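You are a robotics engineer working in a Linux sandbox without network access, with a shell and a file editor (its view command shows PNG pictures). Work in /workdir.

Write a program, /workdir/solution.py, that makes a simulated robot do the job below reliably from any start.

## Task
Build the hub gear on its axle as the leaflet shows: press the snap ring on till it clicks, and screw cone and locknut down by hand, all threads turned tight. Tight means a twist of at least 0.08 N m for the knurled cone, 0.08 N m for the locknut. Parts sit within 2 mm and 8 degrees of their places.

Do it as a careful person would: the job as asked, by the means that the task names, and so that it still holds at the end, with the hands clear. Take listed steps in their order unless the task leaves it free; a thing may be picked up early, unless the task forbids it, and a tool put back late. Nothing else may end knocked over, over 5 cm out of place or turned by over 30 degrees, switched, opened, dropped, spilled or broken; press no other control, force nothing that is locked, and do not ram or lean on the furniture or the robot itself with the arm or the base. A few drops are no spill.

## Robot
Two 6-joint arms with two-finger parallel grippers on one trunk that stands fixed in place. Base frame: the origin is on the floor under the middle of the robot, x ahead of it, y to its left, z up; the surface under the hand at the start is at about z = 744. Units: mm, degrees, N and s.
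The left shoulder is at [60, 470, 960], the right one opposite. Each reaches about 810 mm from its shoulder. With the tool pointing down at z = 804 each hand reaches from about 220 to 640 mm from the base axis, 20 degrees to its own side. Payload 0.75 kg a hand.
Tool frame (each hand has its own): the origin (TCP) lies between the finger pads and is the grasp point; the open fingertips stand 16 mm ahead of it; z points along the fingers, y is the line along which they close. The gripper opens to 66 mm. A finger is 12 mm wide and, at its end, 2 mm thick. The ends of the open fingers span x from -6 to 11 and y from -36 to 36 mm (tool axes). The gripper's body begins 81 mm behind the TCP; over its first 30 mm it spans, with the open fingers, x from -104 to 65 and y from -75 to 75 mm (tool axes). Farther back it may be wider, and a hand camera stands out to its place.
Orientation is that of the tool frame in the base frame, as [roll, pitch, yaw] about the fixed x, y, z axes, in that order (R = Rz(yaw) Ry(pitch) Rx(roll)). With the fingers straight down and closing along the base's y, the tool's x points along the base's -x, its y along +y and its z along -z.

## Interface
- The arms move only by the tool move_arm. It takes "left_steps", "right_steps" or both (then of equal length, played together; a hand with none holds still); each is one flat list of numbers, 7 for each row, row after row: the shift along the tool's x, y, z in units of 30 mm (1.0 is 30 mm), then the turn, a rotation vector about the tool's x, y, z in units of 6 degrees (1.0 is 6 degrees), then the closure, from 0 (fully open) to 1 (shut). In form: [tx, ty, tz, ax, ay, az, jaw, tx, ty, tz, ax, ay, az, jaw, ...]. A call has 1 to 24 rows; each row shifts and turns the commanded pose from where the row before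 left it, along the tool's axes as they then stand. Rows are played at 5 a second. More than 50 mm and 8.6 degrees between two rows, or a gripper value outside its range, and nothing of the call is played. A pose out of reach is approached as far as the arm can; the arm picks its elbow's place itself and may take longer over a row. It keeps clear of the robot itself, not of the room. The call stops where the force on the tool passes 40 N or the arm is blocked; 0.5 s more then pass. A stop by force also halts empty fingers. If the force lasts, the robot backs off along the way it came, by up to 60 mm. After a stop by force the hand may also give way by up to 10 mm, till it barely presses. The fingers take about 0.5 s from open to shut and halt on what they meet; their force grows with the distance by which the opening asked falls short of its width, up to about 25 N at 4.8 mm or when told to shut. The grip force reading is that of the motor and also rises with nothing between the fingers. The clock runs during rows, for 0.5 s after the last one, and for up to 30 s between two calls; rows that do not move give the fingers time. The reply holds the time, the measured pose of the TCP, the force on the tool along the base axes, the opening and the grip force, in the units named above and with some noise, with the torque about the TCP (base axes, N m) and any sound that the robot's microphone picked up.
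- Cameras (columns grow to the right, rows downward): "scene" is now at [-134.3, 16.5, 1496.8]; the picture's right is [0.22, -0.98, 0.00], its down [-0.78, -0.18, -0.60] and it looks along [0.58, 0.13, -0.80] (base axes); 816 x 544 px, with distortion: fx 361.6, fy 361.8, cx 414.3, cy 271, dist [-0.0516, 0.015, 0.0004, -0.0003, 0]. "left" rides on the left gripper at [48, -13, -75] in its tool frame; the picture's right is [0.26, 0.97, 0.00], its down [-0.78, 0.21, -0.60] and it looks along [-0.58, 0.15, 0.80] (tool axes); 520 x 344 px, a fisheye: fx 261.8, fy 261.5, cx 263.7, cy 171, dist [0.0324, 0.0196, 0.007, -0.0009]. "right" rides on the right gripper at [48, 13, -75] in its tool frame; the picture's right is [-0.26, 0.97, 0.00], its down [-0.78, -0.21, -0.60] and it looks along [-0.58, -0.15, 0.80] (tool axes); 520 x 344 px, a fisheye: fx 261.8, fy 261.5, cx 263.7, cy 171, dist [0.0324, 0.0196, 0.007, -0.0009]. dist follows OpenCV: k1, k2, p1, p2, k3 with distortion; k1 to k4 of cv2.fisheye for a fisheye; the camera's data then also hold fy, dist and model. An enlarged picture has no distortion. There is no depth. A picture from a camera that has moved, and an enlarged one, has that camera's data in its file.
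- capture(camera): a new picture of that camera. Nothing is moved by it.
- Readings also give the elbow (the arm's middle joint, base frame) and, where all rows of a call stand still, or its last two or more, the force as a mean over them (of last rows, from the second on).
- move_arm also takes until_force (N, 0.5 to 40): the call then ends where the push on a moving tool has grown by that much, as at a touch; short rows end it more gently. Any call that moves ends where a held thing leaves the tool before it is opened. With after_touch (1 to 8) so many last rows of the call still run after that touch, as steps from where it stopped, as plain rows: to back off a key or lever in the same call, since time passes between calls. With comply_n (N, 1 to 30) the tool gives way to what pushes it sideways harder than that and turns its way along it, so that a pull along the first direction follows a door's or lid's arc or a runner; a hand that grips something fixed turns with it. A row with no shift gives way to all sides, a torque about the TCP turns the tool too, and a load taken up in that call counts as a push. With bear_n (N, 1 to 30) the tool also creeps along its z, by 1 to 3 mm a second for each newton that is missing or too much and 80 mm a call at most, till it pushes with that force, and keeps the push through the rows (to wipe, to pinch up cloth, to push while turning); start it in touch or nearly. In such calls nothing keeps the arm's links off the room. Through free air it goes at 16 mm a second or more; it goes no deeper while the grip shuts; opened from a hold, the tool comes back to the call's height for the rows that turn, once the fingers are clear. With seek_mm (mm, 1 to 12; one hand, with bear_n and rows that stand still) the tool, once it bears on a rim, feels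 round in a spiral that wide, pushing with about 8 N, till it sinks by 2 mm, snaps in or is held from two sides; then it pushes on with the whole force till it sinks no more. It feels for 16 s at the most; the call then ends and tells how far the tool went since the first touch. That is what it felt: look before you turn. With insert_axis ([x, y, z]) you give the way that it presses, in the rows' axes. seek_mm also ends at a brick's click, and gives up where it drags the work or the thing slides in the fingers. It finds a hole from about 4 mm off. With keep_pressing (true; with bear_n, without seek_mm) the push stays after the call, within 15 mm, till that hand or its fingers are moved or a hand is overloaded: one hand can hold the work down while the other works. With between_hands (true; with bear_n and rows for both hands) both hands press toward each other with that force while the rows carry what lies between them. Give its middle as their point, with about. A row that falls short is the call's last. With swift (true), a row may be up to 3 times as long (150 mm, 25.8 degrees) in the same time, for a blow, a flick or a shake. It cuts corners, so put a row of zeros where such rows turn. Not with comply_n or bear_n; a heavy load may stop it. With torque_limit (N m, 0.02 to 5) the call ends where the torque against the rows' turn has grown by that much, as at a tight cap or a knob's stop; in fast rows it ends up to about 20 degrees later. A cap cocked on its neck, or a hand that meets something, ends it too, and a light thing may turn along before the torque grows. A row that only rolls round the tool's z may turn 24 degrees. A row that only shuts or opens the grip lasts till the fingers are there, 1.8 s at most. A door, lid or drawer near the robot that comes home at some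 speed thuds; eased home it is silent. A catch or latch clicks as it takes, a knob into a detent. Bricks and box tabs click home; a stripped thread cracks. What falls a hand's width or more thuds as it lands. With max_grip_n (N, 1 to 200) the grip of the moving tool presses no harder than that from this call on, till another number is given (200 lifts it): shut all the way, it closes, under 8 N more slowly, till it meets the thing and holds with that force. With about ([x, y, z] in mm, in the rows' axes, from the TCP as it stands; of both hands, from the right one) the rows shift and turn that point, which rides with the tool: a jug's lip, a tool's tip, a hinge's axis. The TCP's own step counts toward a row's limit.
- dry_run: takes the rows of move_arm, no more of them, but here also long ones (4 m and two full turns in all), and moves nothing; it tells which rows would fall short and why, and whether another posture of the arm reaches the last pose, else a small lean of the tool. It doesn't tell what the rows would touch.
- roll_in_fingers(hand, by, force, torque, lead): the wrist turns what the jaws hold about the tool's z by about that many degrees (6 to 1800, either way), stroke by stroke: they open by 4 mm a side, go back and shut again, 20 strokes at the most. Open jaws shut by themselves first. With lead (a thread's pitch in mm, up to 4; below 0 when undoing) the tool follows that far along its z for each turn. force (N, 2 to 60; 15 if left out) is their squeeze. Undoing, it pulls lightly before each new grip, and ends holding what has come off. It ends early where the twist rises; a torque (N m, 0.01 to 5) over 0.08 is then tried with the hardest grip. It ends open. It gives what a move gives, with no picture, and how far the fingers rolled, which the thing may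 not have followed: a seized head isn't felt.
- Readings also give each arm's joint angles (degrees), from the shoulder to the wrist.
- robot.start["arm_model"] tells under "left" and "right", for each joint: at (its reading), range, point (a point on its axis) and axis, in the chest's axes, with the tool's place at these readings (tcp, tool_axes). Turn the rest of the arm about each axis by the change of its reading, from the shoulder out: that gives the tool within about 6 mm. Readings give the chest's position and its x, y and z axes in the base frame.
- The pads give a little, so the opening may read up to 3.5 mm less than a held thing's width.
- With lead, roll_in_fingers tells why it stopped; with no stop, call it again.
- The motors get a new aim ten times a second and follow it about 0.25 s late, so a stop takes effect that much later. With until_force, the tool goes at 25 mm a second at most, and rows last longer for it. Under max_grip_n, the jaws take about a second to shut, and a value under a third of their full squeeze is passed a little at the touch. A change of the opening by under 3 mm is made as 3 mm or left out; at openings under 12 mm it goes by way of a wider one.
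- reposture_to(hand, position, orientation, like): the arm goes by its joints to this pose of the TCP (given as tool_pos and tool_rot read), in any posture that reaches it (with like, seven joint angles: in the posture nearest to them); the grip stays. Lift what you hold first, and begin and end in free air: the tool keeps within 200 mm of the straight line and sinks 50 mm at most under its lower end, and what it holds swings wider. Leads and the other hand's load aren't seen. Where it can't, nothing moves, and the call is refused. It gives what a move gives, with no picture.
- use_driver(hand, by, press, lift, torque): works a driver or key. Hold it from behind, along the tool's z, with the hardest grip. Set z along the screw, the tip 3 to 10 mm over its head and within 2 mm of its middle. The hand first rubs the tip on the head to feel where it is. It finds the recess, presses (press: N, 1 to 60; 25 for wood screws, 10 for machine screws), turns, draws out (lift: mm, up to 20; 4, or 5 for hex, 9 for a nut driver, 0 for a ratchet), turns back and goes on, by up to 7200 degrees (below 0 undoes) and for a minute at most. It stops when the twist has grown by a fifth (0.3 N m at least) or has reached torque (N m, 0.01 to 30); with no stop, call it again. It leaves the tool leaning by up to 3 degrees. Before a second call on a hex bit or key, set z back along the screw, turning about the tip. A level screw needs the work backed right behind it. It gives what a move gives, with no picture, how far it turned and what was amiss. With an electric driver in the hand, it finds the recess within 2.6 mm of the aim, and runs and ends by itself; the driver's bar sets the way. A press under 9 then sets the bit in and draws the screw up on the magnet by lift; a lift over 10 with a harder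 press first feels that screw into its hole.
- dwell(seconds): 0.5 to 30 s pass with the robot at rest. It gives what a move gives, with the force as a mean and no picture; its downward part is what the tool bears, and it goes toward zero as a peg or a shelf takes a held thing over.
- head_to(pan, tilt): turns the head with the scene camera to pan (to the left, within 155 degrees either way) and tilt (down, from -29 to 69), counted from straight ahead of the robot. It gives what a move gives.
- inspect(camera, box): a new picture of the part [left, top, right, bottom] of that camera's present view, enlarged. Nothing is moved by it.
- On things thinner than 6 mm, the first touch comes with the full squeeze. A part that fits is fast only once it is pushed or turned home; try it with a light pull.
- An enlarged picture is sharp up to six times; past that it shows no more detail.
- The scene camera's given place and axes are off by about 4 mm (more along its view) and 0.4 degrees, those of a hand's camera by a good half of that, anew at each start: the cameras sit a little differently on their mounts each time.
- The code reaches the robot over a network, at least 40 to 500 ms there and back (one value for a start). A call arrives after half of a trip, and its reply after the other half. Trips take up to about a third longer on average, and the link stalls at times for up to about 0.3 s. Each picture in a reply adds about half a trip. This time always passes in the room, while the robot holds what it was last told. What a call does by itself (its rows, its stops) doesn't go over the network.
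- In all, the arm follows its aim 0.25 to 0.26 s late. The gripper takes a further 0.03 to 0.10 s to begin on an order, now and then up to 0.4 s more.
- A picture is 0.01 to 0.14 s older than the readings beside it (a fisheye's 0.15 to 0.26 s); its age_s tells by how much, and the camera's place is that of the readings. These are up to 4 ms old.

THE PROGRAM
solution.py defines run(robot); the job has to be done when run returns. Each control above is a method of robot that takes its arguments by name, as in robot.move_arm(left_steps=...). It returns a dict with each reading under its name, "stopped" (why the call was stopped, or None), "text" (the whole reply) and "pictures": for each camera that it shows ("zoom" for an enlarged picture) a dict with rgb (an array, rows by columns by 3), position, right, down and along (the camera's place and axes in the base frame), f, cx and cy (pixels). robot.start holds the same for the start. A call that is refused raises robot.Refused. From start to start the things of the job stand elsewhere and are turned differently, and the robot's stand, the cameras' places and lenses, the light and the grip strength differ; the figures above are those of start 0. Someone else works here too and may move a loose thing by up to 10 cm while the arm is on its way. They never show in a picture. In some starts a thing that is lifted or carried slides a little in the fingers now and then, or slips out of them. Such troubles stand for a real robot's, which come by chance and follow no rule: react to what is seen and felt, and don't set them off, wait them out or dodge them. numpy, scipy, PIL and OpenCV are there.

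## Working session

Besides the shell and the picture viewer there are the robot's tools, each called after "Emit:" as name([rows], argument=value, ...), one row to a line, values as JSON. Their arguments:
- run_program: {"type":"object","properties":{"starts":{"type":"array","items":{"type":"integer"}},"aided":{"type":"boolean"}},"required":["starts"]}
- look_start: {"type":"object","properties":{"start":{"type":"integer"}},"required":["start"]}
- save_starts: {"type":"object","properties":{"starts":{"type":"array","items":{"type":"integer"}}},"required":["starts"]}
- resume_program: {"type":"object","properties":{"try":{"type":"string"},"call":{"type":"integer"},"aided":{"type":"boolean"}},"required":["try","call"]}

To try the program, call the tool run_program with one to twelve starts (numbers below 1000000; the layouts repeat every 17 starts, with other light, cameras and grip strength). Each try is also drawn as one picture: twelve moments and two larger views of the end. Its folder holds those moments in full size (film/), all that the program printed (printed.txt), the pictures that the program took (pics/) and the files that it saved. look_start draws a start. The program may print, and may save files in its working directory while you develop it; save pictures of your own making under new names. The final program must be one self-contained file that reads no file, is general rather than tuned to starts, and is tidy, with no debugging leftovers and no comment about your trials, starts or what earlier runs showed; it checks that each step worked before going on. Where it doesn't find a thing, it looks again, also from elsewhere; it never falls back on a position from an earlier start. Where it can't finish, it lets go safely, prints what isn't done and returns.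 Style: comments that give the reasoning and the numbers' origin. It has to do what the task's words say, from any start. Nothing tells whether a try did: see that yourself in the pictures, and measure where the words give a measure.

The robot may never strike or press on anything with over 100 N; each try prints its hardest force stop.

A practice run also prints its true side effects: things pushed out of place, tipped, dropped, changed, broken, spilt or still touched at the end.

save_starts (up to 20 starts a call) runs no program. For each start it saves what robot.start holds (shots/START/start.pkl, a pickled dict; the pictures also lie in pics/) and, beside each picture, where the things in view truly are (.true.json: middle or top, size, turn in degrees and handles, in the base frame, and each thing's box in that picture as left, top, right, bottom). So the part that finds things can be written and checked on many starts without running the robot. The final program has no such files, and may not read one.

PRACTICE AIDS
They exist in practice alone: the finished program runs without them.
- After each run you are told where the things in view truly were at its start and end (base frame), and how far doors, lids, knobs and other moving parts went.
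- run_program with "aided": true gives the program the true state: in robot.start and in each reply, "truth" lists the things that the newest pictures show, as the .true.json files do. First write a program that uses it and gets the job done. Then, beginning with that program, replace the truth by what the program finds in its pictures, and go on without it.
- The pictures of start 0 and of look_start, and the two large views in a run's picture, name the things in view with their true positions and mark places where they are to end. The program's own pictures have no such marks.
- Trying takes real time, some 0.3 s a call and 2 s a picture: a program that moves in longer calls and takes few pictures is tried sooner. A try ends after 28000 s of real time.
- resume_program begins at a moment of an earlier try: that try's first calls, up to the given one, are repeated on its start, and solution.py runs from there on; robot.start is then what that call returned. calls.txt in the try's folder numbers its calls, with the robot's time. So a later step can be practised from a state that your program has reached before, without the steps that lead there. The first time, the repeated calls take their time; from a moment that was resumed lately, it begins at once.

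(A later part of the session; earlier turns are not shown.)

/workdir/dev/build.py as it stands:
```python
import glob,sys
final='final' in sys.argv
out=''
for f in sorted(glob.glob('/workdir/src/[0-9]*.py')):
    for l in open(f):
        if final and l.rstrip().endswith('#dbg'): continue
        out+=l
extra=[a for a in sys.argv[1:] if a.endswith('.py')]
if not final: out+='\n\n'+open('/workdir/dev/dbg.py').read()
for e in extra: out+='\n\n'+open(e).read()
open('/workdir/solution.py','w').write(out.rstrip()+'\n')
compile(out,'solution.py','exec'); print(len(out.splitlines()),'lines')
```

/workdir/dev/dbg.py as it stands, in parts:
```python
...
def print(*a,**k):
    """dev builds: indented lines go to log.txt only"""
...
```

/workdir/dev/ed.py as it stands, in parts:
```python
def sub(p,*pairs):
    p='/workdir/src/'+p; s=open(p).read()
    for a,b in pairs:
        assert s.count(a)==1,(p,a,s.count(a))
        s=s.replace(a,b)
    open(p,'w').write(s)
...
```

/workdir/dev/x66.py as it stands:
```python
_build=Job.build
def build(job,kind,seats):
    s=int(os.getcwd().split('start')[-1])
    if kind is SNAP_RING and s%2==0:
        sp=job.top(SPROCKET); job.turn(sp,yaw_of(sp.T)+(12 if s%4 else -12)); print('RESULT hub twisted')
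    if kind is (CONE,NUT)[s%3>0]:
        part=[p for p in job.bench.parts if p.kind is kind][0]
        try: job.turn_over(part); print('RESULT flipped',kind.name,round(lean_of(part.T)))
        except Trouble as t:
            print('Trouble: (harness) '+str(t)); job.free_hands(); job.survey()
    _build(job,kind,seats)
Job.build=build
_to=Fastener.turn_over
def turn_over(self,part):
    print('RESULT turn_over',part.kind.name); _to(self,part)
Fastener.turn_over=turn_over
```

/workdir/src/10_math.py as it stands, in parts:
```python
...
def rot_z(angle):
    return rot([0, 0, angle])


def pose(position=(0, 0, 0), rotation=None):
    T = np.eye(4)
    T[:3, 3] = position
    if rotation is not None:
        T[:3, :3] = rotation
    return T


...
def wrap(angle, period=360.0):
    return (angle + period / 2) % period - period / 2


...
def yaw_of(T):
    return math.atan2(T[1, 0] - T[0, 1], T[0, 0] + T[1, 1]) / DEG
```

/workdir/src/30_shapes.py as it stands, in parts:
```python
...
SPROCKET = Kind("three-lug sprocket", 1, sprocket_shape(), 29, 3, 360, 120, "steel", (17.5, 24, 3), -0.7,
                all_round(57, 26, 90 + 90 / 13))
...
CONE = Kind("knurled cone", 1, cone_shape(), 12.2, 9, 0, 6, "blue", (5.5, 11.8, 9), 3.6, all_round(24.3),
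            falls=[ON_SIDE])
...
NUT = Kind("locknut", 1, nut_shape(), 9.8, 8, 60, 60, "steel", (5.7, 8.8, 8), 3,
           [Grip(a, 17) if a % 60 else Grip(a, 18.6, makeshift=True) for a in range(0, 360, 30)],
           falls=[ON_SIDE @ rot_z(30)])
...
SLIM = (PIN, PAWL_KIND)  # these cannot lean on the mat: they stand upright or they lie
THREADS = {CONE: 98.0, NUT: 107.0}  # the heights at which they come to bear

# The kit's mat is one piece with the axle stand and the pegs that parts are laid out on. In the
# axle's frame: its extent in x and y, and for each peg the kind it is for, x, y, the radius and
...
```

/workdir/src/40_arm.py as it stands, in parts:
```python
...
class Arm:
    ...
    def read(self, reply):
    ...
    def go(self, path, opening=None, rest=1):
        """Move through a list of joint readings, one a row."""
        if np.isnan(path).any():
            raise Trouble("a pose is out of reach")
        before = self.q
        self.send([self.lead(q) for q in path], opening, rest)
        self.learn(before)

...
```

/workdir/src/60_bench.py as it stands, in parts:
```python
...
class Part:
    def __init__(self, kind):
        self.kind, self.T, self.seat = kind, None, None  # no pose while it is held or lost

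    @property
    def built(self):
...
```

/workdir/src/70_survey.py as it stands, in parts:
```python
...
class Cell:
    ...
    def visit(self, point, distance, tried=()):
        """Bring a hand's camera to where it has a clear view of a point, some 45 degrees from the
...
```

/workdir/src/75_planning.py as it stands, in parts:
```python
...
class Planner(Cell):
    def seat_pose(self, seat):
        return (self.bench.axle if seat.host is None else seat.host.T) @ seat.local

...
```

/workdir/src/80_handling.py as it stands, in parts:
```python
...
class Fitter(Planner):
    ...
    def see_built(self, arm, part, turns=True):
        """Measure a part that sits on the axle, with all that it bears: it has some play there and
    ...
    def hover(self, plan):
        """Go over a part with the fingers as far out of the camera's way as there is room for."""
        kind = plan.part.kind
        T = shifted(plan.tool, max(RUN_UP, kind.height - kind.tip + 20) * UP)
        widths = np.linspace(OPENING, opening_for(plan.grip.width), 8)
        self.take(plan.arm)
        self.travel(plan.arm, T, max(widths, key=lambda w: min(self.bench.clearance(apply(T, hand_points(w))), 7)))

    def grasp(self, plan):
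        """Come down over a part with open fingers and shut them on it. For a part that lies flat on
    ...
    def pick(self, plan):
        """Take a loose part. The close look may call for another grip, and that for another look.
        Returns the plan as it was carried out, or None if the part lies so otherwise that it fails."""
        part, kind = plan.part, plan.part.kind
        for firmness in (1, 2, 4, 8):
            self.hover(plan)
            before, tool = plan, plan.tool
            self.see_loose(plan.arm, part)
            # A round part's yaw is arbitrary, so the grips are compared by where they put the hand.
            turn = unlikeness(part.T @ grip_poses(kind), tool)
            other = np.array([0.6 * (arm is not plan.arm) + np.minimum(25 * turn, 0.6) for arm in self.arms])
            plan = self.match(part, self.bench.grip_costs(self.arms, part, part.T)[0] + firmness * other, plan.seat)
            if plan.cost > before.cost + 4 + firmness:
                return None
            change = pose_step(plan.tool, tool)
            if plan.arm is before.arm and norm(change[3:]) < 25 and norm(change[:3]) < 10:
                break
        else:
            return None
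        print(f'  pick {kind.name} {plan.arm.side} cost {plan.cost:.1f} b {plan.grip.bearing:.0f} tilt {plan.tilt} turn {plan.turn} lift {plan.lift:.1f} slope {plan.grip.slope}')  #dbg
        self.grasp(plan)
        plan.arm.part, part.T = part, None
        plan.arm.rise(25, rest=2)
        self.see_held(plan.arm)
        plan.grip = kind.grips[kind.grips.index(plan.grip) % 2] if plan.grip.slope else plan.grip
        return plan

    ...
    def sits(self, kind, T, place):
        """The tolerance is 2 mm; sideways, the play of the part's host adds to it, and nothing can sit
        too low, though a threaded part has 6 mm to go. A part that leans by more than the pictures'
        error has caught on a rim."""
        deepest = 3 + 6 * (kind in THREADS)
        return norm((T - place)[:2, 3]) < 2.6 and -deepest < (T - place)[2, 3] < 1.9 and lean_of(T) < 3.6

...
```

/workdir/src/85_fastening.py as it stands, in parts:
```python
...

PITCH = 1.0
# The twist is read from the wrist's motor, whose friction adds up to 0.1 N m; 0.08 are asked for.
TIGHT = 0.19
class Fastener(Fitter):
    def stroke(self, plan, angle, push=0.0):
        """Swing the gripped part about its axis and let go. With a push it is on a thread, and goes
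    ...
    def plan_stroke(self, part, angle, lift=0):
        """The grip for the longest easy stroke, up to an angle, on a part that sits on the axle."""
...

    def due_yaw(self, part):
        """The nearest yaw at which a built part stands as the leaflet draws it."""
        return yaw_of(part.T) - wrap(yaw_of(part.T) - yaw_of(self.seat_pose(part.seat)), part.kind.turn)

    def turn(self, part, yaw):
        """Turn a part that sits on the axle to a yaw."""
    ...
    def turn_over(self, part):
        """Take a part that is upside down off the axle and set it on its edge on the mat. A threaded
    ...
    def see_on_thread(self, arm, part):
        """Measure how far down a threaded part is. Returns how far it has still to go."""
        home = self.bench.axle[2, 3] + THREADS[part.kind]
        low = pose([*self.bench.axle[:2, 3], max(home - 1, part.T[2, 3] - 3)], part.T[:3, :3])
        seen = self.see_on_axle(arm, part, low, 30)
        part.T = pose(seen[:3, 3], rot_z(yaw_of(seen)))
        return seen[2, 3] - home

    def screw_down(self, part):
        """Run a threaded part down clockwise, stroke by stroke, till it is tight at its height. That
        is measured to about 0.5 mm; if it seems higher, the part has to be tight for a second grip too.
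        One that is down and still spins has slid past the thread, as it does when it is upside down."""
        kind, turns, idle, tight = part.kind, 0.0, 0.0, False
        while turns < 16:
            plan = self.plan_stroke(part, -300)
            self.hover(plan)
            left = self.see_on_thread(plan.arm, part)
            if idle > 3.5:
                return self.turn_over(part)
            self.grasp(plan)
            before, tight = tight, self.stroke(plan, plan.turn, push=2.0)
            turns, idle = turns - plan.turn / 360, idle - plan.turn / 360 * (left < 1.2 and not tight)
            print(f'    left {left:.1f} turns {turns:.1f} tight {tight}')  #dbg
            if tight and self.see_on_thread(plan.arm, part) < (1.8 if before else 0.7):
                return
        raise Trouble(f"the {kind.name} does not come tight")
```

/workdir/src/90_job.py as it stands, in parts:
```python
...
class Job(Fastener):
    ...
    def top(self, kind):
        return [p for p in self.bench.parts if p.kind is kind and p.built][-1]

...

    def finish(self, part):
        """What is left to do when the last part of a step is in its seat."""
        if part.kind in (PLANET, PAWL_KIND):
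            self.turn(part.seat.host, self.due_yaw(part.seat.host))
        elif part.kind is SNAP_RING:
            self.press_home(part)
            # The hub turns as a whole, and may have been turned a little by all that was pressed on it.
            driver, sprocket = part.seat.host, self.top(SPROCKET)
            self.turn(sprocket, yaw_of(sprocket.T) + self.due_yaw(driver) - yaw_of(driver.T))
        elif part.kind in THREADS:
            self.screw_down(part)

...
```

```bash
cd /workdir; python3 - <<'E'
exec(open('/workdir/dev/ed.py').read())
sub('60_bench.py',('''        self.kind, self.T, self.seat = kind, None, None  # no pose while it is held or lost
''','''        self.kind, self.T, self.seat = kind, None, None  # no pose while it is held or lost
        self.turns = 0.0  # how far it has been screwed on
'''))
sub('80_handling.py',('''        plan.arm.part, part.T = part, None
''','''        plan.arm.part, part.T, part.turns = part, None, 0.0
'''),('''        deepest = 3 + 6 * (kind in THREADS)
''','''        deepest = 3 + THREAD_LENGTH * (kind in THREADS)
'''),('''        too low, though a threaded part has 6 mm to go. A part that leans by more than the pictures'
        error has caught on a rim."""''','''        too low, though a threaded part goes on down its thread. A part that leans by more than the
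        pictures' error has caught on a rim."""'''))
sub('30_shapes.py',('''THREADS = {CONE: 98.0, NUT: 107.0}  # the heights at which they come to bear
''','''THREADS = {CONE: 98.0, NUT: 107.0}  # the heights at which they come to bear
THREAD_LENGTH, PITCH = 6.0, 1.0  # from where they are set on to there
'''))
sub('85_fastening.py',('''PITCH = 1.0
''',''),
('''        part.T = pose(seen[:3, 3], rot_z(yaw_of(seen)))
        return seen[2, 3] - home
''','''        part.T = pose([*seen[:2, 3], max(seen[2, 3], home - 1)], rot_z(yaw_of(seen)))
        return seen[2, 3] - home
'''),
('''        One that is down and still spins has slid past the thread, as it does when it is upside down."""
        kind, turns, idle, tight = part.kind, 0.0, 0.0, False
        while turns < 16:
            plan = self.plan_stroke(part, -300)
            self.hover(plan)
            left = self.see_on_thread(plan.arm, part)
            if idle > 3.5:
                return self.turn_over(part)
            self.grasp(plan)
            before, tight = tight, self.stroke(plan, plan.turn, push=2.0)
            turns, idle = turns - plan.turn / 360, idle - plan.turn / 360 * (left < 1.2 and not tight)
            print(f'    left {left:.1f} turns {turns:.1f} tight {tight}')  #dbg
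''','''        One that is far lower than its turns allow has slid past the thread, as it does upside down."""
        kind, tight, most = part.kind, False, part.turns + 16
        while part.turns < most:
            plan = self.plan_stroke(part, -300)
            self.hover(plan)
            left = self.see_on_thread(plan.arm, part)
            if THREAD_LENGTH - left > part.turns * PITCH + 3.7:
                print(f'    slid past: left {left:.1f} turns {part.turns:.1f}')  #dbg
                return self.turn_over(part)
            self.grasp(plan)
            before, tight = tight, self.stroke(plan, plan.turn, push=2.0)
            part.turns -= plan.turn / 360
            print(f'    left {left:.1f} turns {part.turns:.1f} tight {tight}')  #dbg
'''),
('''    def due_yaw(self, part):
        """The nearest yaw at which a built part stands as the leaflet draws it."""
        return yaw_of(part.T) - wrap(yaw_of(part.T) - yaw_of(self.seat_pose(part.seat)), part.kind.turn)
''','''    def due_yaw(self, part, seat=None):
        """The nearest yaw at which a built part stands as the leaflet draws it, by its own seat or another."""
        return yaw_of(part.T) - wrap(yaw_of(part.T) - yaw_of(self.seat_pose(seat or part.seat)), part.kind.turn)
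'''))
sub('90_job.py',('''            # The hub turns as a whole, and may have been turned a little by all that was pressed on it.
            driver, sprocket = part.seat.host, self.top(SPROCKET)
            self.turn(sprocket, yaw_of(sprocket.T) + self.due_yaw(driver) - yaw_of(driver.T))
''','''            self.straighten(self.top(SPROCKET))
'''),
('''    def finish(self, part):
''','''    def straighten(self, sprocket):
        """What was pressed on the driver may have turned it a little. The sprocket's teeth show that."""
        arm = self.visit(sprocket.T[:3, 3], 160)
        if arm is not None:
            self.see_built(arm, sprocket)
        self.turn(sprocket, self.due_yaw(sprocket, sprocket.seat.host.seat))

    def finish(self, part):
'''))
E
grep -n "PITCH" src/*; cat src/40_arm.py | sed -n 1,305p
```

```text
src/30_shapes.py:248:THREAD_LENGTH, PITCH = 6.0, 1.0  # from where they are set on to there
src/85_fastening.py:20:            feed = bool(push) * PITCH / 360 * UP
src/85_fastening.py:148:            if THREAD_LENGTH - left > part.turns * PITCH + 3.7:
# ---------------------------------------------------------------------------------------------
# The arms. Link lengths and joint ranges are those of robot.start["arm_model"]. Joints are
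# counted waist, shoulder, elbow, forearm roll, wrist pitch, wrist roll, as for the right arm.
# ---------------------------------------------------------------------------------------------

UPPER_ARM, FOREARM, HAND, CRANK = 305.85, 300.0, 199.8, 11.228
SHOULDERS = {"left": np.array([60.0, 470.0, 960.0]), "right": np.array([60.0, -470.0, 960.0])}
OPENING = 66.0
RUN_UP = 27.0  # a fine approach begins so far over its goal
# By how much each joint trails its aim, whichever way it moves; refined while the arm works.
FRICTION = np.array([0.2, 0.75, 0.4, 0.06, 0.06, 0.2])
STIFFNESS = np.array([50, 290, 250, 11, 42, 11])  # N m/rad, from how far the joints give under a push


def forward(side, q):
    fore = rot_z(q[0]) @ rot_y(q[1] + q[2])
    wrist = SHOULDERS[side] + rot_z(q[0]) @ rot_y(q[1] + CRANK)[:, 2] * UPPER_ARM + fore[:, 2] * FOREARM
    R = fore @ rot_z(q[3]) @ rot_y(q[4]) @ rot_z(q[5])
    return pose(wrist + HAND * R[:, 2], R)


def joints(side, T):
    """The elbow-up joint angles for one tool pose or many; NaN where it is out of reach."""
    x, y, z = np.moveaxis(T[..., :3, 3] - HAND * T[..., :3, 2] - SHOULDERS[side], -1, 0)
    cosine = (x * x + y * y + z * z - UPPER_ARM ** 2 - FOREARM ** 2) / (2 * UPPER_ARM * FOREARM)
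    bend, waist = np.arccos(np.where(np.abs(cosine) > 1, np.nan, cosine)), np.arctan2(y, x)
    upper = np.arctan2(np.hypot(x, y), z) - np.arctan2(FOREARM * np.sin(bend), UPPER_ARM + FOREARM * cosine)
    cw, sw, cp, sp = (f(a)[..., None] for a in (waist, upper + bend) for f in (np.cos, np.sin))
    out, across, up = cw * T[..., 0, :3] + sw * T[..., 1, :3], cw * T[..., 1, :3] - sw * T[..., 0, :3], T[..., 2, :3]
    down, along = cp * out - sp * up, sp * out + cp * up  # the tool's axes as the forearm sees them
    return np.stack([waist, upper - CRANK * DEG, bend + CRANK * DEG, np.arctan2(across[..., 2], down[..., 2]),
                     np.arccos(np.clip(along[..., 2], -1, 1)), np.arctan2(along[..., 1], -along[..., 0])], -1) / DEG


def room(q):
    """Degrees left to the nearest joint limit. The elbow stays bent, so that it can still correct,
    and the wrist stays off its singular straight pose."""
    low, high = np.array([-170, -100, 22, -165, 15, -168]), np.array([170, 67, 170, 165, 120, 168])
    return np.nan_to_num(np.minimum(q - low, high - q).min(-1), nan=-1.0)


def loads(q):
    """The levers that gravity has on the shoulder, elbow and wrist pitch, each about 1 at most."""
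    fore = rot_y(q[1] + q[2])
    hand = (fore @ rot_z(q[3]) @ rot_y(q[4]))
    wrist = hand[1, 1] * hand[0, 2] - hand[0, 1] * hand[1, 2]
    elbow = fore[0, 2] + 0.25 * hand[0, 2]
    return np.array([0, 0.6 * math.sin((q[1] + CRANK) * DEG) + 0.4 * elbow, elbow,
                     fore[1, 2] * hand[0, 2] - fore[0, 2] * hand[1, 2], wrist, 0])


def to_pixels(picture, points):
    """Where points, given in the camera's own axes, fall in its plain picture."""
    x, y, z = np.asarray(points, float).T
    k = picture["dist"]
    if picture.get("model") == "fisheye":
        t = np.arctan2(np.hypot(x, y), z)
        stretch = t * (1 + k[0] * t ** 2 + k[1] * t ** 4 + k[2] * t ** 6 + k[3] * t ** 8) / (np.hypot(x, y) + 1e-9)
    else:
        r2 = (x * x + y * y) / z ** 2
        stretch = (1 + k[0] * r2 + k[1] * r2 ** 2) / z
    return np.stack([picture["f"] * x * stretch + picture["cx"], picture["f"] * y * stretch + picture["cy"]], 1)


def box_around(picture, camera, points, margin):
    """The box of the plain picture that holds these points with a margin (mm), or None."""
    local = apply(inverse(camera), np.atleast_2d(points))
    if local[:, 2].min() < 15:
        return None
    pixels = to_pixels(picture, np.vstack([local + margin * np.array(d) for d in
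                                           ((1, 0, 0), (-1, 0, 0), (0, 1, 0), (0, -1, 0))]))
    size = np.array(picture["rgb"].shape[1::-1])
    low, high = np.clip(pixels.min(0), 0, size), np.clip(pixels.max(0), 0, size)
    return [int(round(v)) for v in (*low, *high)] if (high - low).min() > 10 else None


class Trouble(Exception):
    """A step did not work out."""


class Arm:
    """One arm. Its poses are true ones: the readings, corrected by the calibration. The joints are
    soft, so each aim is set ahead by the sag and the friction that the joint will trail by."""

    def __init__(self, robot, side):
        self.robot, self.side = robot, side
        self.lens = robot.start["pictures"][side]
        model = robot.start["arm_model"][side]
        start = pose(robot.start[side + "_tool_pos"], np.array(model["tool_axes"]).T)
        self.given_mount = inverse(start) @ camera_pose(self.lens)
        self.errors = np.zeros(15)  # joint offsets (6), flex under gravity (3), camera mount (6)
        self.trail = np.stack([np.zeros(6), FRICTION], 1)
        self.doubt = np.tile(np.diag([0.2, 0.1]) ** 2, (6, 1, 1))
        self.sticking = 0.5  # by how many mm more the waist trails in the small steps of a fine approach
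        self.opening, self.heard, self.stop = OPENING, "", ""  # stop: why its last move was cut short
        self.part = self.held = None  # what it holds, and that thing's pose in the tool frame
        self.rest_pose = pose([300, 0.92 * SHOULDERS[side][1], 1010], rot_y(180))
        self.read(robot.start)
        self.restart()

    def read(self, reply):
        self.reply = reply
        R = Rotation.from_euler("xyz", reply[self.side + "_tool_rot"], degrees=True).as_matrix()
        q = joints(self.side, pose(reply[self.side + "_tool_pos"], R))
        self.q = self.q if np.isnan(q).any() else q
        self.width = reply[self.side + "_gripper_width"]
        self.twist = -float(R[:, 2] @ reply[self.side + "_torque"])  # against rolling clockwise
        self.heard += str(reply.get("heard") or "")
        if reply.get("heard"): print('    heard', reply["heard"])  #dbg

    def bend(self, q, errors=None):
        errors = self.errors if errors is None else errors
        return errors[:6] + loads(q) * [0, errors[6], errors[7], errors[8], errors[8], 0]

    def mount(self, errors=None):
        errors = self.errors if errors is None else errors
        return self.given_mount @ pose(errors[9:12], rot(errors[12:15]))

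    def true_pose(self, q, errors=None):
        return forward(self.side, q + self.bend(q, errors))

    @property
    def tool(self):
        return self.true_pose(self.q)

    @property
    def camera(self):
        return self.tool @ self.mount()

    def fingers(self, grow):
        """The fingers as a hider. Their pads give, so on a part they stand wider than they read."""
        return fingers_shape(self.width + 1.3 * (self.part is not None)), self.tool, grow

    def hiders(self, grow):
        load = [] if self.part is None else [(self.part.kind.shape, self.tool @ self.held, 0.7)]
        return [self.fingers(grow)] + load

    def outline(self, width):
        """Points on the hand and on what it holds (tool frame)."""
        points = hand_points(width)
        return points if self.part is None else np.vstack([points, apply(self.held, self.part.kind.rims)])

    def readings_for(self, T):
        q = joints(self.side, T)
        return q - self.bend(q - self.bend(q))

    def sag(self, q):
        return loads(q) * [0, 1.5, 0.5, 0.0, 0.0, 0] + self.trail[:, 0]

    def learn(self, before):
        """A Kalman step on the sag and the friction of each joint that has just moved freely. The
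        robot's own inverse kinematics scatters the joints by 0.05 to 0.2 degrees."""
        miss = self.q - self.want
        for j, scatter in enumerate((0.05, 0.12, 0.2, 0.12, 0.2, 0.15)):
            moved = (self.q[j] - before[j]) * self.way[j]
            if moved > 0.4:
                h = np.array([1.0, -self.way[j]])
                P = self.doubt[j] + np.diag([0.01 + 0.002 * min(moved, 20), 0.003]) ** 2
                gain = P @ h / (h @ P @ h + scatter ** 2)
                self.trail[j] += gain * np.clip(miss[j], -0.6, 0.6)
                self.doubt[j] = P - np.outer(gain, h @ P)

    def rates(self, q, point):
        """By how many mm a point of the tool moves for a degree of each joint."""
        here = apply(self.true_pose(q), point)
        return np.stack([apply(self.true_pose(q + 0.1 * e), point) - here for e in np.eye(6)], 1) / 0.1

    def bearing_down(self, q, point, force):
        """Where to aim the joints so that, held up at q, a point of the tool pushes straight down.
        Merely aiming lower would also push outward, with more than half of that force."""
        return q - force * self.rates(q, point)[2] / 1000 / DEG ** 2 / STIFFNESS

    def send(self, aims, opening=None, rest=0, **options):
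        """Run the motors' aim through these poses, then rest for so many rows."""
        self.opening = self.opening if opening is None else opening
        rows = []
        for aim in aims:
            whole = pose_step(aim, self.aim)
            for left in range(int(max(norm(whole[:3]) / 49, norm(whole[3:]) / 8.4)) + 1, 0, -1):
                # The robot rounds each row to 0.1 mm and 0.01 degrees; so is it here, to keep count.
                step = pose_step(inverse(self.aim) @ aim, np.eye(4)) / left
                shift, turn = step[:3].round(1), step[3:].round(2)
                rows.append([*(shift / 30), *(turn / 6)])
                self.aim = self.aim @ pose(shift, rot(turn))
        rows += [[0.0] * 6] * rest
        closure = float(np.clip(1 - self.opening / OPENING, 0, 1))
        for k in range(0, len(rows), 24):
            steps = [float(v) for row in rows[k:k + 24] for v in (*row, closure)]
            self.read(self.robot.move_arm(**{self.side + "_steps": steps}, **options))
            self.stop = str(self.reply["stopped"]) if aims else self.stop
            if self.reply["stopped"]:
                print('STOPPED', self.reply["stopped"], self.reply["text"][:300])  #dbg
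                self.restart()
                raise Trouble(f"the {self.side} arm was stopped: {self.reply['stopped']}")

    def lead(self, q):
        """The aim that brings the joints from where they were last wanted to these readings."""
        if np.isnan(q).any():
            raise Trouble("a pose is out of reach")
        # A waist that is to stay gets no lead, or it would creep on.
        moving = np.abs(q - self.want) > [0.06, 0.01, 0.01, 0.01, 0.01, 0.01]
        self.way, self.want = np.where(moving, np.sign(q - self.want), self.way * [0, 1, 1, 1, 1, 1]), q
        return forward(self.side, q - self.sag(q) + self.trail[:, 1] * self.way)

    def restart(self):
        """At the start and after a stop, the robot's aim is the pose that it measures."""
        self.want, self.way, self.aim = self.q, np.zeros(6), forward(self.side, self.q)

    def room(self, T):
        return room(joints(self.side, T) - self.errors[:6])

    def astray(self):
        """A pose beyond a joint's range changes the robot's aim without a word; it shows as a miss."""
        miss = pose_step(self.tool, self.wanted)
        if norm(miss[:3]) > 12 or norm(miss[3:]) > 3: print('    miss', miss)  #dbg
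        return norm(miss[:3]) > 14 or norm(miss[3:]) > 4

    @property
    def wanted(self):
        return self.true_pose(self.want)

    def line(self, goal, start=None, step=30.0):
        """Joint readings along a straight line."""
        start = self.wanted if start is None else start
        way = pose_step(goal, start)
        count = int(max(norm(way[:3]) / step, norm(way[3:]) / 6)) + 1
        return [self.readings_for(stepped(start, way * (k + 1) / count)) for k in range(count)]

    def go(self, path, opening=None, rest=1):
        """Move through a list of joint readings, one a row."""
        if np.isnan(path).any():
            raise Trouble("a pose is out of reach")
        before = self.q
        self.send([self.lead(q) for q in path], opening, rest)
        self.learn(before)

    def jump(self, T):
        """Go by the joints to a pose in free air. This also makes the aim exactly known again."""
        self.aim = self.lead(self.readings_for(T))
        rpy = Rotation.from_matrix(self.aim[:3, :3]).as_euler("xyz", degrees=True)
        self.read(self.robot.reposture_to(hand=self.side, position=self.aim[:3, 3].tolist(), orientation=rpy.tolist(),
                                          like=list(self.reply[self.side + "_joint angles"])))

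    def rise(self, height, rest=1):
        """Go straight up, as far as the arm reaches."""
        self.go([q for q in self.line(shifted(self.wanted, height * UP), step=8) if q[2] > 15], rest=rest)

    def shift(self, way):
        self.send([shifted(self.aim, way)])
        self.want = self.q

    def slants(self, goal):
        """Lines over a goal, nearly upright, each with how poorly the arm follows it. A joint that
        stops sticks in its friction and no longer answers to corrections, so the waist has to keep
        turning, and the elbow about as fast as the shoulder."""
        q = self.readings_for(goal)
        out, across = polar(1, q[0]), polar(1, q[0] + 90)
        per_out, per_up = (q - self.readings_for(shifted(goal, -e)) for e in (out, UP))
        best = np.clip(-(per_up[2] - 0.9 * per_up[1]) / (per_out[2] - 0.9 * per_out[1]), -0.22, 0.22)
        lines = [(UP + share * best * out + side * across, 8 * (1 - share) * abs(best) + 8 * (0.14 - abs(side)))
                 for share in (1, 0.5, 0) for side in (0.14, -0.14, 0.07, -0.07)]
        return [(line, cost + 100 * (self.room(shifted(goal, RUN_UP * line)) < -0.9)) for line, cost in lines]

    def approach(self, goal, point, line, beyond=0.0):
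        """Bring a point of the tool down a line to where it is in the goal pose, to about 0.3 mm.
        Each new orientation lands the hand up to a mm off, so the last steps are plain shifts, long
        enough to keep the joints sliding. About 0.7 of a miss carries over to the next step. Returns
        how far to the side the point ends."""
        target, across = apply(goal, point), polar(1, self.readings_for(goal)[0] + 90)
        ahead = -np.sign(line @ across) * across
        for redo in range(3):
            top = shifted(goal, RUN_UP * line)
            if norm(apply(self.wanted, point) - apply(top, point)) > 1:
                self.go(self.line(top, step=10.0), rest=0)
            self.go([self.readings_for(shifted(goal, 18 * line))])
            mended = np.zeros(3)
            trace = []  #dbg
            axes = np.array([polar(1, self.q[0]), polar(1, self.q[0] + 90), UP])  #dbg
            for height, lower in ((18, 12), (12, 6), (6, -beyond)):
                miss = apply(self.tool, point) - target - height * line
                trace.append((axes @ miss).round(1))  #dbg
                if height == 6 and norm(miss[:2]) > 1.2 and redo < 2:
                    break
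                step = np.clip(0.75 * miss - 0.1 * mended * [1, 1, 0], -4, 4)
                mended += step
                self.shift((max(lower, 0) - height) * line + min(lower, 0) * UP - step + self.sticking / 3 * ahead)
            else:
                print('    approach', *trace, (axes @ (apply(self.tool, point) - target + beyond * UP)).round(1), 'elbow', round(self.q[2]), axes @ line, round(self.sticking, 1))  #dbg
                miss = apply(self.tool, point) - target
                self.sticking = np.clip(self.sticking - 0.2 * np.clip(miss @ ahead, -1, 1), 0, 2.5)
                return norm(miss[:2])
            print('    redo', *trace)  #dbg

    def look(self, points, margin):
        """An enlarged picture of what lies around these points, or None if they are out of view. The
        place that comes with a picture differs from the arm's readings by up to a mm. The moves go by
        the readings, so the picture must too, and by fresh ones, since the joints creep."""
        self.send([], rest=1)
        box = box_around(self.lens, self.camera, points, margin)
        if box is None:
            return None
        picture = self.robot.inspect(camera=self.side, box=box)["pictures"]["zoom"]
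        return View(picture, self.camera)
```

```bash
cd /workdir; python3 - <<'E'
s=open('dev/x66.py').read()
s=s.replace("sp=job.top(SPROCKET); job.turn(sp,yaw_of(sp.T)+(12 if s%4 else -12)); print('RESULT hub twisted')",
"sp=job.top(SPROCKET); T0=sp.T.copy(); job.turn(sp,yaw_of(sp.T)+(9 if s%4 else -9)); sp.T=T0; print('RESULT hub twisted')")
open('dev/x70.py','w').write(s)
E
python3 dev/build.py dev/x70.py; python3 -c "import ast;ast.parse(open('solution.py').read())"
```

```text
2682 lines
```

Emit:
run_program(starts=[363,370,372,374,375,376,378,380])

```text
start 363: the program ran to its end; ended at 2792 s after 1926 calls; force stops 0; side effects: none; picture: runs/071_start363/film.png
truly, at the start (base frame, mm): ball cage middle [335.0, 238.0, 753.0], turned -90.0 degrees; ball cage middle [335.0, 175.0, 753.0], turned -90.0 degrees; planet carrier middle [410.0, 188.0, 753.0], turned -90.0 degrees; planet pin middle [383.0, 237.0, 754.0], turned -141.0 degrees; planet gear middle [292.0, 143.0, 749.0], turned -97.0 degrees; planet pin middle [346.0, 110.0, 754.0], turned -50.0 degrees; planet gear middle [346.0, 80.0, 749.0], turned -100.0 degrees; planet pin middle [353.0, 140.0, 754.0], turned 60.0 degrees; planet gear middle [287.0, -60.0, 749.0], turned -90.0 degrees; gear ring middle [503.0, 240.0, 755.0], turned -95.0 degrees; pawl middle [390.0, 127.0, 750.0], turned 110.0 degrees; pawl middle [553.0, -64.0, 750.0], turned -74.0 degrees; bronze clutch middle [430.0, -6.0, 750.0], turned -86.0 degrees; ball ring middle [516.0, 133.0, 753.0], turned 62.0 degrees; sprocket driver middle [402.0, -78.0, 755.0], turned -86.0 degrees; dust ring middle [492.0, -95.0, 753.0], turned -90.0 degrees
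truly, at the end (base frame, mm): ball cage middle [432.0, 70.0, 825.0], turned 120.0 degrees; ball cage middle [432.0, 70.0, 776.0], turned 53.0 degrees; planet carrier middle [432.0, 70.0, 784.0], turned 149.0 degrees; planet gear middle [449.0, 70.0, 794.0], turned 89.0 degrees; planet pin middle [449.0, 70.0, 792.0], turned -40.0 degrees; planet gear middle [424.0, 85.0, 794.0], turned -121.0 degrees; planet gear middle [423.0, 56.0, 794.0], turned -112.0 degrees; gear ring middle [432.0, 70.0, 800.0], turned -90.0 degrees; pawl middle [414.0, 70.0, 812.0], turned 90.0 degrees; bronze clutch middle [432.0, 70.0, 812.0], turned -92.0 degrees; ball ring middle [432.0, 70.0, 815.0], turned 111.0 degrees; sprocket driver middle [432.0, 70.0, 831.0], turned -92.0 degrees; dust ring middle [432.0, 70.0, 833.0], turned -56.0 degrees; three-lug sprocket middle [432.0, 70.0, 836.0], turned -92.0 degrees; snap ring middle [432.0, 70.0, 840.0], turned -170.0 degrees; knurled cone middle [432.0, 70.0, 847.0], turned -123.0 degrees
RESULT turn_over knurled cone
RESULT flipped knurled cone 90
RESULT turn_over knurled cone
T: the left arm was stopped: stopped in row 4 (left hand): the held thing left the tool.
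RESULT turn_over knurled cone
T: no hand can take the knurled cone to its place.
RESULT turn_over knurled cone
Done: the hub is built, the snap ring has clicked, and cone and locknut are tight.

start 370: the program ran to its end; ended at 2252 s after 1709 calls; force stops 0; side effects: none; picture: runs/071_start370/film.png
truly, at the start (base frame, mm): ball cage middle [285.0, 138.0, 753.0], turned -90.0 degrees; ball cage middle [285.0, 75.0, 753.0], turned -90.0 degrees; planet carrier middle [360.0, 88.0, 753.0], turned -90.0 degrees; planet pin middle [446.0, 41.0, 754.0], turned -82.0 degrees; planet gear middle [246.0, 21.0, 749.0], turned -88.0 degrees; planet gear middle [328.0, -126.0, 749.0], turned -77.0 degrees; planet pin middle [417.0, -129.0, 754.0], turned -25.0 degrees; planet gear middle [249.0, -83.0, 749.0], turned -75.0 degrees; gear ring middle [457.0, 98.0, 755.0], turned 108.0 degrees; pawl middle [252.0, -39.0, 750.0], turned 111.0 degrees; pawl middle [296.0, -97.0, 750.0], turned 63.0 degrees; bronze clutch middle [290.0, 33.0, 750.0], turned -96.0 degrees; ball ring middle [485.0, -15.0, 753.0], turned -164.0 degrees; sprocket driver middle [373.0, -180.0, 755.0], turned -90.0 degrees; dust ring middle [442.0, -195.0, 753.0], turned -90.0 degrees; three-lug sprocket middle [488.0, -100.0, 755.0], turned -90.0 degrees
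truly, at the end (base frame, mm): ball cage middle [382.0, -30.0, 825.0], turned 155.0 degrees; ball cage middle [382.0, -30.0, 776.0], turned -90.0 degrees; planet carrier middle [382.0, -30.0, 784.0], turned 149.0 degrees; planet gear middle [399.0, -30.0, 794.0], turned -75.0 degrees; planet gear middle [374.0, -15.0, 794.0], turned 105.0 degrees; planet pin middle [373.0, -44.0, 792.0], turned -71.0 degrees; planet gear middle [374.0, -44.0, 794.0], turned 150.0 degrees; gear ring middle [382.0, -30.0, 800.0], turned 92.0 degrees; pawl middle [365.0, -30.0, 812.0], turned 92.0 degrees; pawl middle [400.0, -29.0, 812.0], turned -89.0 degrees; bronze clutch middle [382.0, -30.0, 812.0], turned 179.0 degrees; ball ring middle [382.0, -30.0, 815.0], turned -154.0 degrees; sprocket driver middle [382.0, -30.0, 831.0], turned 31.0 degrees; dust ring middle [382.0, -30.0, 833.0], turned 80.0 degrees; three-lug sprocket middle [382.0, -30.0, 836.0], turned -90.0 degrees; snap ring middle [382.0, -30.0, 840.0], turned -83.0 degrees
T: the right arm was stopped: stopped in row 4 (right hand): the held thing left the tool.
RESULT hub twisted
RESULT turn_over locknut
RESULT flipped locknut 90
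RESULT turn_over locknut
Done: the hub is built, the snap ring has clicked, and cone and locknut are tight.

start 372: the program ran to its end; ended at 2371 s after 1806 calls; force stops 0; side effects: none; picture: runs/071_start372/film.png
truly, at the start (base frame, mm): ball cage middle [335.0, 138.0, 753.0], turned -90.0 degrees; ball cage middle [286.0, 95.0, 751.0], turned -91.0 degrees; planet carrier middle [410.0, 88.0, 753.0], turned -90.0 degrees; planet gear middle [294.0, 31.0, 749.0], turned -96.0 degrees; planet pin middle [277.0, -56.0, 754.0], turned -159.0 degrees; planet gear middle [283.0, -169.0, 749.0], turned -103.0 degrees; planet gear middle [272.0, -98.0, 753.0], turned -90.0 degrees; gear ring middle [535.0, 118.0, 755.0], turned -97.0 degrees; pawl middle [284.0, -4.0, 750.0], turned -107.0 degrees; pawl middle [388.0, -209.0, 750.0], turned -127.0 degrees; bronze clutch middle [375.0, 30.0, 750.0], turned -90.0 degrees; ball ring middle [521.0, -14.0, 753.0], turned 102.0 degrees; sprocket driver middle [421.0, -117.0, 755.0], turned -66.0 degrees; dust ring middle [492.0, -195.0, 753.0], turned -96.0 degrees; three-lug sprocket middle [538.0, -100.0, 755.0], turned -90.0 degrees; snap ring middle [335.0, -190.0, 755.0], turned -90.0 degrees
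truly, at the end (base frame, mm): ball cage middle [432.0, -30.0, 825.0], turned 169.0 degrees; ball cage middle [432.0, -30.0, 776.0], turned -97.0 degrees; planet carrier middle [432.0, -30.0, 784.0], turned -89.0 degrees; planet gear middle [424.0, -16.0, 794.0], turned -138.0 degrees; planet pin middle [424.0, -16.0, 792.0], turned -135.0 degrees; planet gear middle [449.0, -30.0, 794.0], turned -32.0 degrees; planet gear middle [424.0, -45.0, 794.0], turned 137.0 degrees; gear ring middle [432.0, -30.0, 800.0], turned -90.0 degrees; pawl middle [415.0, -30.0, 812.0], turned 90.0 degrees; pawl middle [449.0, -30.0, 812.0], turned -91.0 degrees; bronze clutch middle [432.0, -30.0, 812.0], turned -88.0 degrees; ball ring middle [432.0, -30.0, 815.0], turned 16.0 degrees; sprocket driver middle [432.0, -30.0, 831.0], turned -91.0 degrees; dust ring middle [432.0, -30.0, 833.0], turned -71.0 degrees; three-lug sprocket middle [432.0, -30.0, 836.0], turned -90.0 degrees; snap ring middle [432.0, -30.0, 840.0], turned 57.0 degrees
RESULT hub twisted
RESULT turn_over knurled cone
RESULT flipped knurled cone 90
RESULT turn_over knurled cone
Done: the hub is built, the snap ring has clicked, and cone and locknut are tight.

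start 374: the program ran to its end; ended at 2771 s after 1870 calls; force stops 0; side effects: none; picture: runs/071_start374/film.png
truly, at the start (base frame, mm): ball cage middle [253.0, 239.0, 747.0], turned -91.0 degrees; ball cage middle [238.0, 179.0, 747.0], turned -112.0 degrees; planet carrier middle [360.0, 188.0, 753.0], turned -90.0 degrees; planet pin middle [277.0, -48.0, 754.0], turned -105.0 degrees; planet gear middle [222.0, 102.0, 753.0], turned -90.0 degrees; planet pin middle [360.0, -78.0, 754.0], turned -37.0 degrees; planet gear middle [238.0, 68.0, 749.0], turned -84.0 degrees; planet pin middle [361.0, 133.0, 754.0], turned 157.0 degrees; planet gear middle [236.0, -52.0, 749.0], turned -104.0 degrees; gear ring middle [452.0, 230.0, 755.0], turned -98.0 degrees; pawl middle [327.0, 36.0, 750.0], turned 143.0 degrees; pawl middle [331.0, -78.0, 750.0], turned -73.0 degrees; bronze clutch middle [286.0, 95.0, 752.0], turned -105.0 degrees; ball ring middle [477.0, 79.0, 753.0], turned -89.0 degrees; sprocket driver middle [369.0, -22.0, 755.0], turned -86.0 degrees; dust ring middle [442.0, -95.0, 753.0], turned -90.0 degrees
truly, at the end (base frame, mm): ball cage middle [382.0, 70.0, 776.0], turned 18.0 degrees; ball cage middle [382.0, 70.0, 825.0], turned 148.0 degrees; planet carrier middle [382.0, 70.0, 784.0], turned 151.0 degrees; planet pin middle [374.0, 84.0, 792.0], turned -99.0 degrees; planet gear middle [374.0, 55.0, 794.0], turned 167.0 degrees; planet pin middle [374.0, 55.0, 792.0], turned -91.0 degrees; planet gear middle [374.0, 84.0, 794.0], turned 23.0 degrees; planet gear middle [399.0, 70.0, 794.0], turned -82.0 degrees; gear ring middle [382.0, 70.0, 800.0], turned -90.0 degrees; pawl middle [364.0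, 70.0, 812.0], turned 90.0 degrees; pawl middle [399.0, 69.0, 812.0], turned -90.0 degrees; bronze clutch middle [382.0, 70.0, 812.0], turned -1.0 degrees; ball ring middle [382.0, 70.0, 815.0], turned -83.0 degrees; sprocket driver middle [382.0, 70.0, 831.0], turned -89.0 degrees; dust ring middle [382.0, 70.0, 833.0], turned -6.0 degrees; three-lug sprocket middle [381.0, 70.0, 836.0], turned -90.0 degrees
RESULT hub twisted
RESULT turn_over locknut
RESULT flipped locknut 90
RESULT turn_over locknut
T: the fingers did not get hold of the locknut.
RESULT turn_over locknut
RESULT turn_over locknut
RESULT turn_over locknut
RESULT turn_over locknut
Done: the hub is built, the snap ring has clicked, and cone and locknut are tight.

start 375: the program ran to its end; ended at 2864 s after 1717 calls; force stops 0; side effects: none; picture: runs/071_start375/film.png
truly, at the start (base frame, mm): ball cage middle [335.0, 138.0, 753.0], turned -87.0 degrees; ball cage middle [335.0, 75.0, 753.0], turned -90.0 degrees; planet carrier middle [410.0, 88.0, 753.0], turned -90.0 degrees; planet pin middle [479.0, 157.0, 754.0], turned 43.0 degrees; planet gear middle [304.0, 32.0, 749.0], turned -57.0 degrees; planet pin middle [309.0, -132.0, 754.0], turned -1.0 degrees; planet gear middle [322.0, -64.0, 749.0], turned -83.0 degrees; planet pin middle [359.0, -75.0, 754.0], turned 149.0 degrees; planet gear middle [286.0, -57.0, 749.0], turned -100.0 degrees; gear ring middle [533.0, 96.0, 755.0], turned -89.0 degrees; pawl middle [286.0, -166.0, 750.0], turned -98.0 degrees; pawl middle [430.0, -207.0, 750.0], turned -100.0 degrees; bronze clutch middle [374.0, 15.0, 750.0], turned -105.0 degrees; ball ring middle [526.0, 16.0, 753.0], turned 100.0 degrees; sprocket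 driver middle [426.0, -158.0, 755.0], turned -89.0 degrees; dust ring middle [492.0, -195.0, 753.0], turned -90.0 degrees
truly, at the end (base frame, mm): ball cage middle [432.0, -30.0, 825.0], turned 170.0 degrees; ball cage middle [432.0, -30.0, 776.0], turned 25.0 degrees; planet carrier middle [432.0, -30.0, 784.0], turned -88.0 degrees; planet gear middle [423.0, -15.0, 794.0], turned -109.0 degrees; planet pin middle [423.0, -16.0, 792.0], turned 4.0 degrees; planet gear middle [448.0, -29.0, 794.0], turned 56.0 degrees; planet pin middle [449.0, -29.0, 792.0], turned 10.0 degrees; planet gear middle [424.0, -45.0, 794.0], turned -6.0 degrees; gear ring middle [432.0, -30.0, 800.0], turned -92.0 degrees; pawl middle [415.0, -29.0, 812.0], turned 88.0 degrees; pawl middle [449.0, -31.0, 812.0], turned -91.0 degrees; bronze clutch middle [432.0, -30.0, 812.0], turned -92.0 degrees; ball ring middle [432.0, -30.0, 815.0], turned 86.0 degrees; sprocket driver middle [432.0, -30.0, 831.0], turned 150.0 degrees; dust ring middle [432.0, -30.0, 833.0], turned -54.0 degrees; three-lug sprocket middle [432.0, -30.0, 836.0], turned -90.0 degrees
T: the ball cage does not lie in the hand as it should.
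RESULT turn_over knurled cone
RESULT flipped knurled cone 90
RESULT turn_over knurled cone
Done: the hub is built, the snap ring has clicked, and cone and locknut are tight.

start 376: the program ran to its end; ended at 2362 s after 1810 calls; force stops 0; side effects: none; picture: runs/071_start376/film.png
truly, at the start (base frame, mm): ball cage middle [362.0, 82.0, 750.0], turned -82.0 degrees; ball cage middle [385.0, 25.0, 753.0], turned -90.0 degrees; planet carrier middle [460.0, 38.0, 753.0], turned -90.0 degrees; planet pin middle [402.0, -127.0, 754.0], turned -14.0 degrees; planet gear middle [332.0, -55.0, 751.0], turned -113.0 degrees; planet pin middle [426.0, -94.0, 754.0], turned -158.0 degrees; planet gear middle [322.0, -98.0, 753.0], turned -90.0 degrees; planet gear middle [328.0, -238.0, 749.0], turned -94.0 degrees; gear ring middle [561.0, 106.0, 755.0], turned 176.0 degrees; pawl middle [516.0, -181.0, 750.0], turned 172.0 degrees; pawl middle [448.0, -156.0, 750.0], turned 59.0 degrees; bronze clutch middle [385.0, -38.0, 754.0], turned -90.0 degrees; ball ring middle [548.0, -44.0, 753.0], turned -87.0 degrees; sprocket driver middle [442.0, -217.0, 755.0], turned -90.0 degrees; dust ring middle [542.0, -245.0, 753.0], turned -90.0 degrees; three-lug sprocket middle [588.0, -150.0, 755.0], turned -90.0 degrees
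truly, at the end (base frame, mm): ball cage middle [482.0, -80.0, 825.0], turned -38.0 degrees; ball cage middle [482.0, -80.0, 776.0], turned -85.0 degrees; planet carrier middle [482.0, -80.0, 784.0], turned 147.0 degrees; planet pin middle [473.0, -94.0, 792.0], turned -65.0 degrees; planet gear middle [473.0, -94.0, 794.0], turned -21.0 degrees; planet gear middle [498.0, -81.0, 794.0], turned 88.0 degrees; planet gear middle [474.0, -65.0, 794.0], turned -163.0 degrees; gear ring middle [482.0, -80.0, 800.0], turned 89.0 degrees; pawl middle [500.0, -80.0, 812.0], turned -91.0 degrees; bronze clutch middle [482.0, -80.0, 812.0], turned -88.0 degrees; ball ring middle [482.0, -80.0, 815.0], turned -52.0 degrees; sprocket driver middle [482.0, -80.0, 831.0], turned 29.0 degrees; dust ring middle [482.0, -80.0, 833.0], turned -90.0 degrees; three-lug sprocket middle [482.0, -80.0, 836.0], turned -90.0 degrees; snap ring middle [482.0, -80.0, 840.0], turned -165.0 degrees; knurled cone middle [482.0, -80.0, 847.0], turned -37.0 degrees
RESULT hub twisted
RESULT turn_over locknut
RESULT flipped locknut 90
RESULT turn_over locknut
T: the fingers did not get hold of the locknut.
RESULT turn_over locknut
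Done: the hub is built, the snap ring has clicked, and cone and locknut are tight.

start 378: the program ran to its end; ended at 2272 s after 1621 calls; force stops 0; side effects: none; picture: runs/071_start378/film.png
truly, at the start (base frame, mm): ball cage middle [285.0, 138.0, 753.0], turned -90.0 degrees; ball cage middle [285.0, 75.0, 753.0], turned -90.0 degrees; planet carrier middle [360.0, 88.0, 753.0], turned -90.0 degrees; planet pin middle [274.0, -106.0, 754.0], turned -51.0 degrees; planet gear middle [235.0, 68.0, 749.0], turned -74.0 degrees; planet pin middle [500.0, 117.0, 754.0], turned 113.0 degrees; planet gear middle [233.0, 24.0, 749.0], turned -72.0 degrees; planet gear middle [242.0, -82.0, 749.0], turned -93.0 degrees; gear ring middle [448.0, 133.0, 755.0], turned -90.0 degrees; pawl middle [206.0, -183.0, 750.0], turned 19.0 degrees; pawl middle [350.0, -168.0, 750.0], turned 55.0 degrees; bronze clutch middle [325.0, 29.0, 750.0], turned -76.0 degrees; ball ring middle [451.0, -10.0, 753.0], turned -103.0 degrees; sprocket driver middle [401.0, -125.0, 755.0], turned -73.0 degrees; dust ring middle [442.0, -195.0, 753.0], turned -90.0 degrees; three-lug sprocket middle [488.0, -100.0, 755.0], turned -90.0 degrees
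truly, at the end (base frame, mm): ball cage middle [382.0, -30.0, 825.0], turned 151.0 degrees; ball cage middle [382.0, -30.0, 776.0], turned -135.0 degrees; planet carrier middle [382.0, -30.0, 784.0], turned -90.0 degrees; planet pin middle [399.0, -30.0, 792.0], turned 165.0 degrees; planet gear middle [373.0, -16.0, 794.0], turned 4.0 degrees; planet gear middle [373.0, -45.0, 794.0], turned 149.0 degrees; planet gear middle [398.0, -30.0, 794.0], turned -83.0 degrees; gear ring middle [382.0, -30.0, 800.0], turned -90.0 degrees; pawl middle [400.0, -30.0, 812.0], turned -89.0 degrees; pawl middle [365.0, -30.0, 812.0], turned 91.0 degrees; bronze clutch middle [382.0, -30.0, 812.0], turned -90.0 degrees; ball ring middle [382.0, -30.0, 815.0], turned -29.0 degrees; sprocket driver middle [382.0, -30.0, 831.0], turned -88.0 degrees; dust ring middle [382.0, -30.0, 833.0], turned -84.0 degrees; three-lug sprocket middle [382.0, -30.0, 836.0], turned -89.0 degrees; snap ring middle [382.0, -30.0, 840.0], turned 63.0 degrees
RESULT hub twisted
RESULT turn_over knurled cone
RESULT flipped knurled cone 90
RESULT turn_over knurled cone
Done: the hub is built, the snap ring has clicked, and cone and locknut are tight.

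start 380: the program ran to its end; ended at 2324 s after 1683 calls; force stops 0; side effects: none; picture: runs/071_start380/film.png
truly, at the start (base frame, mm): ball cage middle [335.0, 238.0, 753.0], turned -90.0 degrees; ball cage middle [335.0, 175.0, 753.0], turned -90.0 degrees; planet carrier middle [410.0, 188.0, 753.0], turned -90.0 degrees; planet pin middle [383.0, 237.0, 754.0], turned -141.0 degrees; planet gear middle [292.0, 143.0, 749.0], turned -97.0 degrees; planet pin middle [346.0, 110.0, 754.0], turned -50.0 degrees; planet gear middle [346.0, 80.0, 749.0], turned -100.0 degrees; planet pin middle [353.0, 140.0, 754.0], turned 60.0 degrees; planet gear middle [287.0, -60.0, 749.0], turned -90.0 degrees; gear ring middle [503.0, 240.0, 755.0], turned -95.0 degrees; pawl middle [390.0, 127.0, 750.0], turned 110.0 degrees; pawl middle [553.0, -64.0, 750.0], turned -74.0 degrees; bronze clutch middle [430.0, -6.0, 750.0], turned -86.0 degrees; ball ring middle [516.0, 133.0, 753.0], turned 62.0 degrees; sprocket driver middle [402.0, -78.0, 755.0], turned -86.0 degrees; dust ring middle [492.0, -95.0, 753.0], turned -90.0 degrees
truly, at the end (base frame, mm): ball cage middle [432.0, 70.0, 825.0], turned 160.0 degrees; ball cage middle [432.0, 70.0, 776.0], turned 48.0 degrees; planet carrier middle [432.0, 70.0, 784.0], turned 29.0 degrees; planet gear middle [424.0, 84.0, 794.0], turned 34.0 degrees; planet gear middle [423.0, 56.0, 794.0], turned 147.0 degrees; planet gear middle [449.0, 70.0, 794.0], turned -43.0 degrees; gear ring middle [432.0, 71.0, 800.0], turned -90.0 degrees; pawl middle [414.0, 71.0, 812.0], turned 89.0 degrees; bronze clutch middle [432.0, 70.0, 812.0], turned -87.0 degrees; ball ring middle [432.0,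 70.0, 815.0], turned 116.0 degrees; sprocket driver middle [432.0, 70.0, 831.0], turned -91.0 degrees; dust ring middle [432.0, 71.0, 833.0], turned -48.0 degrees; three-lug sprocket middle [432.0, 70.0, 836.0], turned -89.0 degrees; snap ring middle [432.0, 70.0, 840.0], turned -128.0 degrees; knurled cone middle [432.0, 70.0, 847.0], turned -93.0 degrees; locknut middle [432.0, 70.0, 856.0], turned 31.0 degrees
RESULT hub twisted
T: the left arm was stopped: stopped in row 2 (left hand): the held thing left the tool.
RESULT turn_over locknut
RESULT flipped locknut 90
RESULT turn_over locknut
Done: the hub is built, the snap ring has clicked, and cone and locknut are tight.
```

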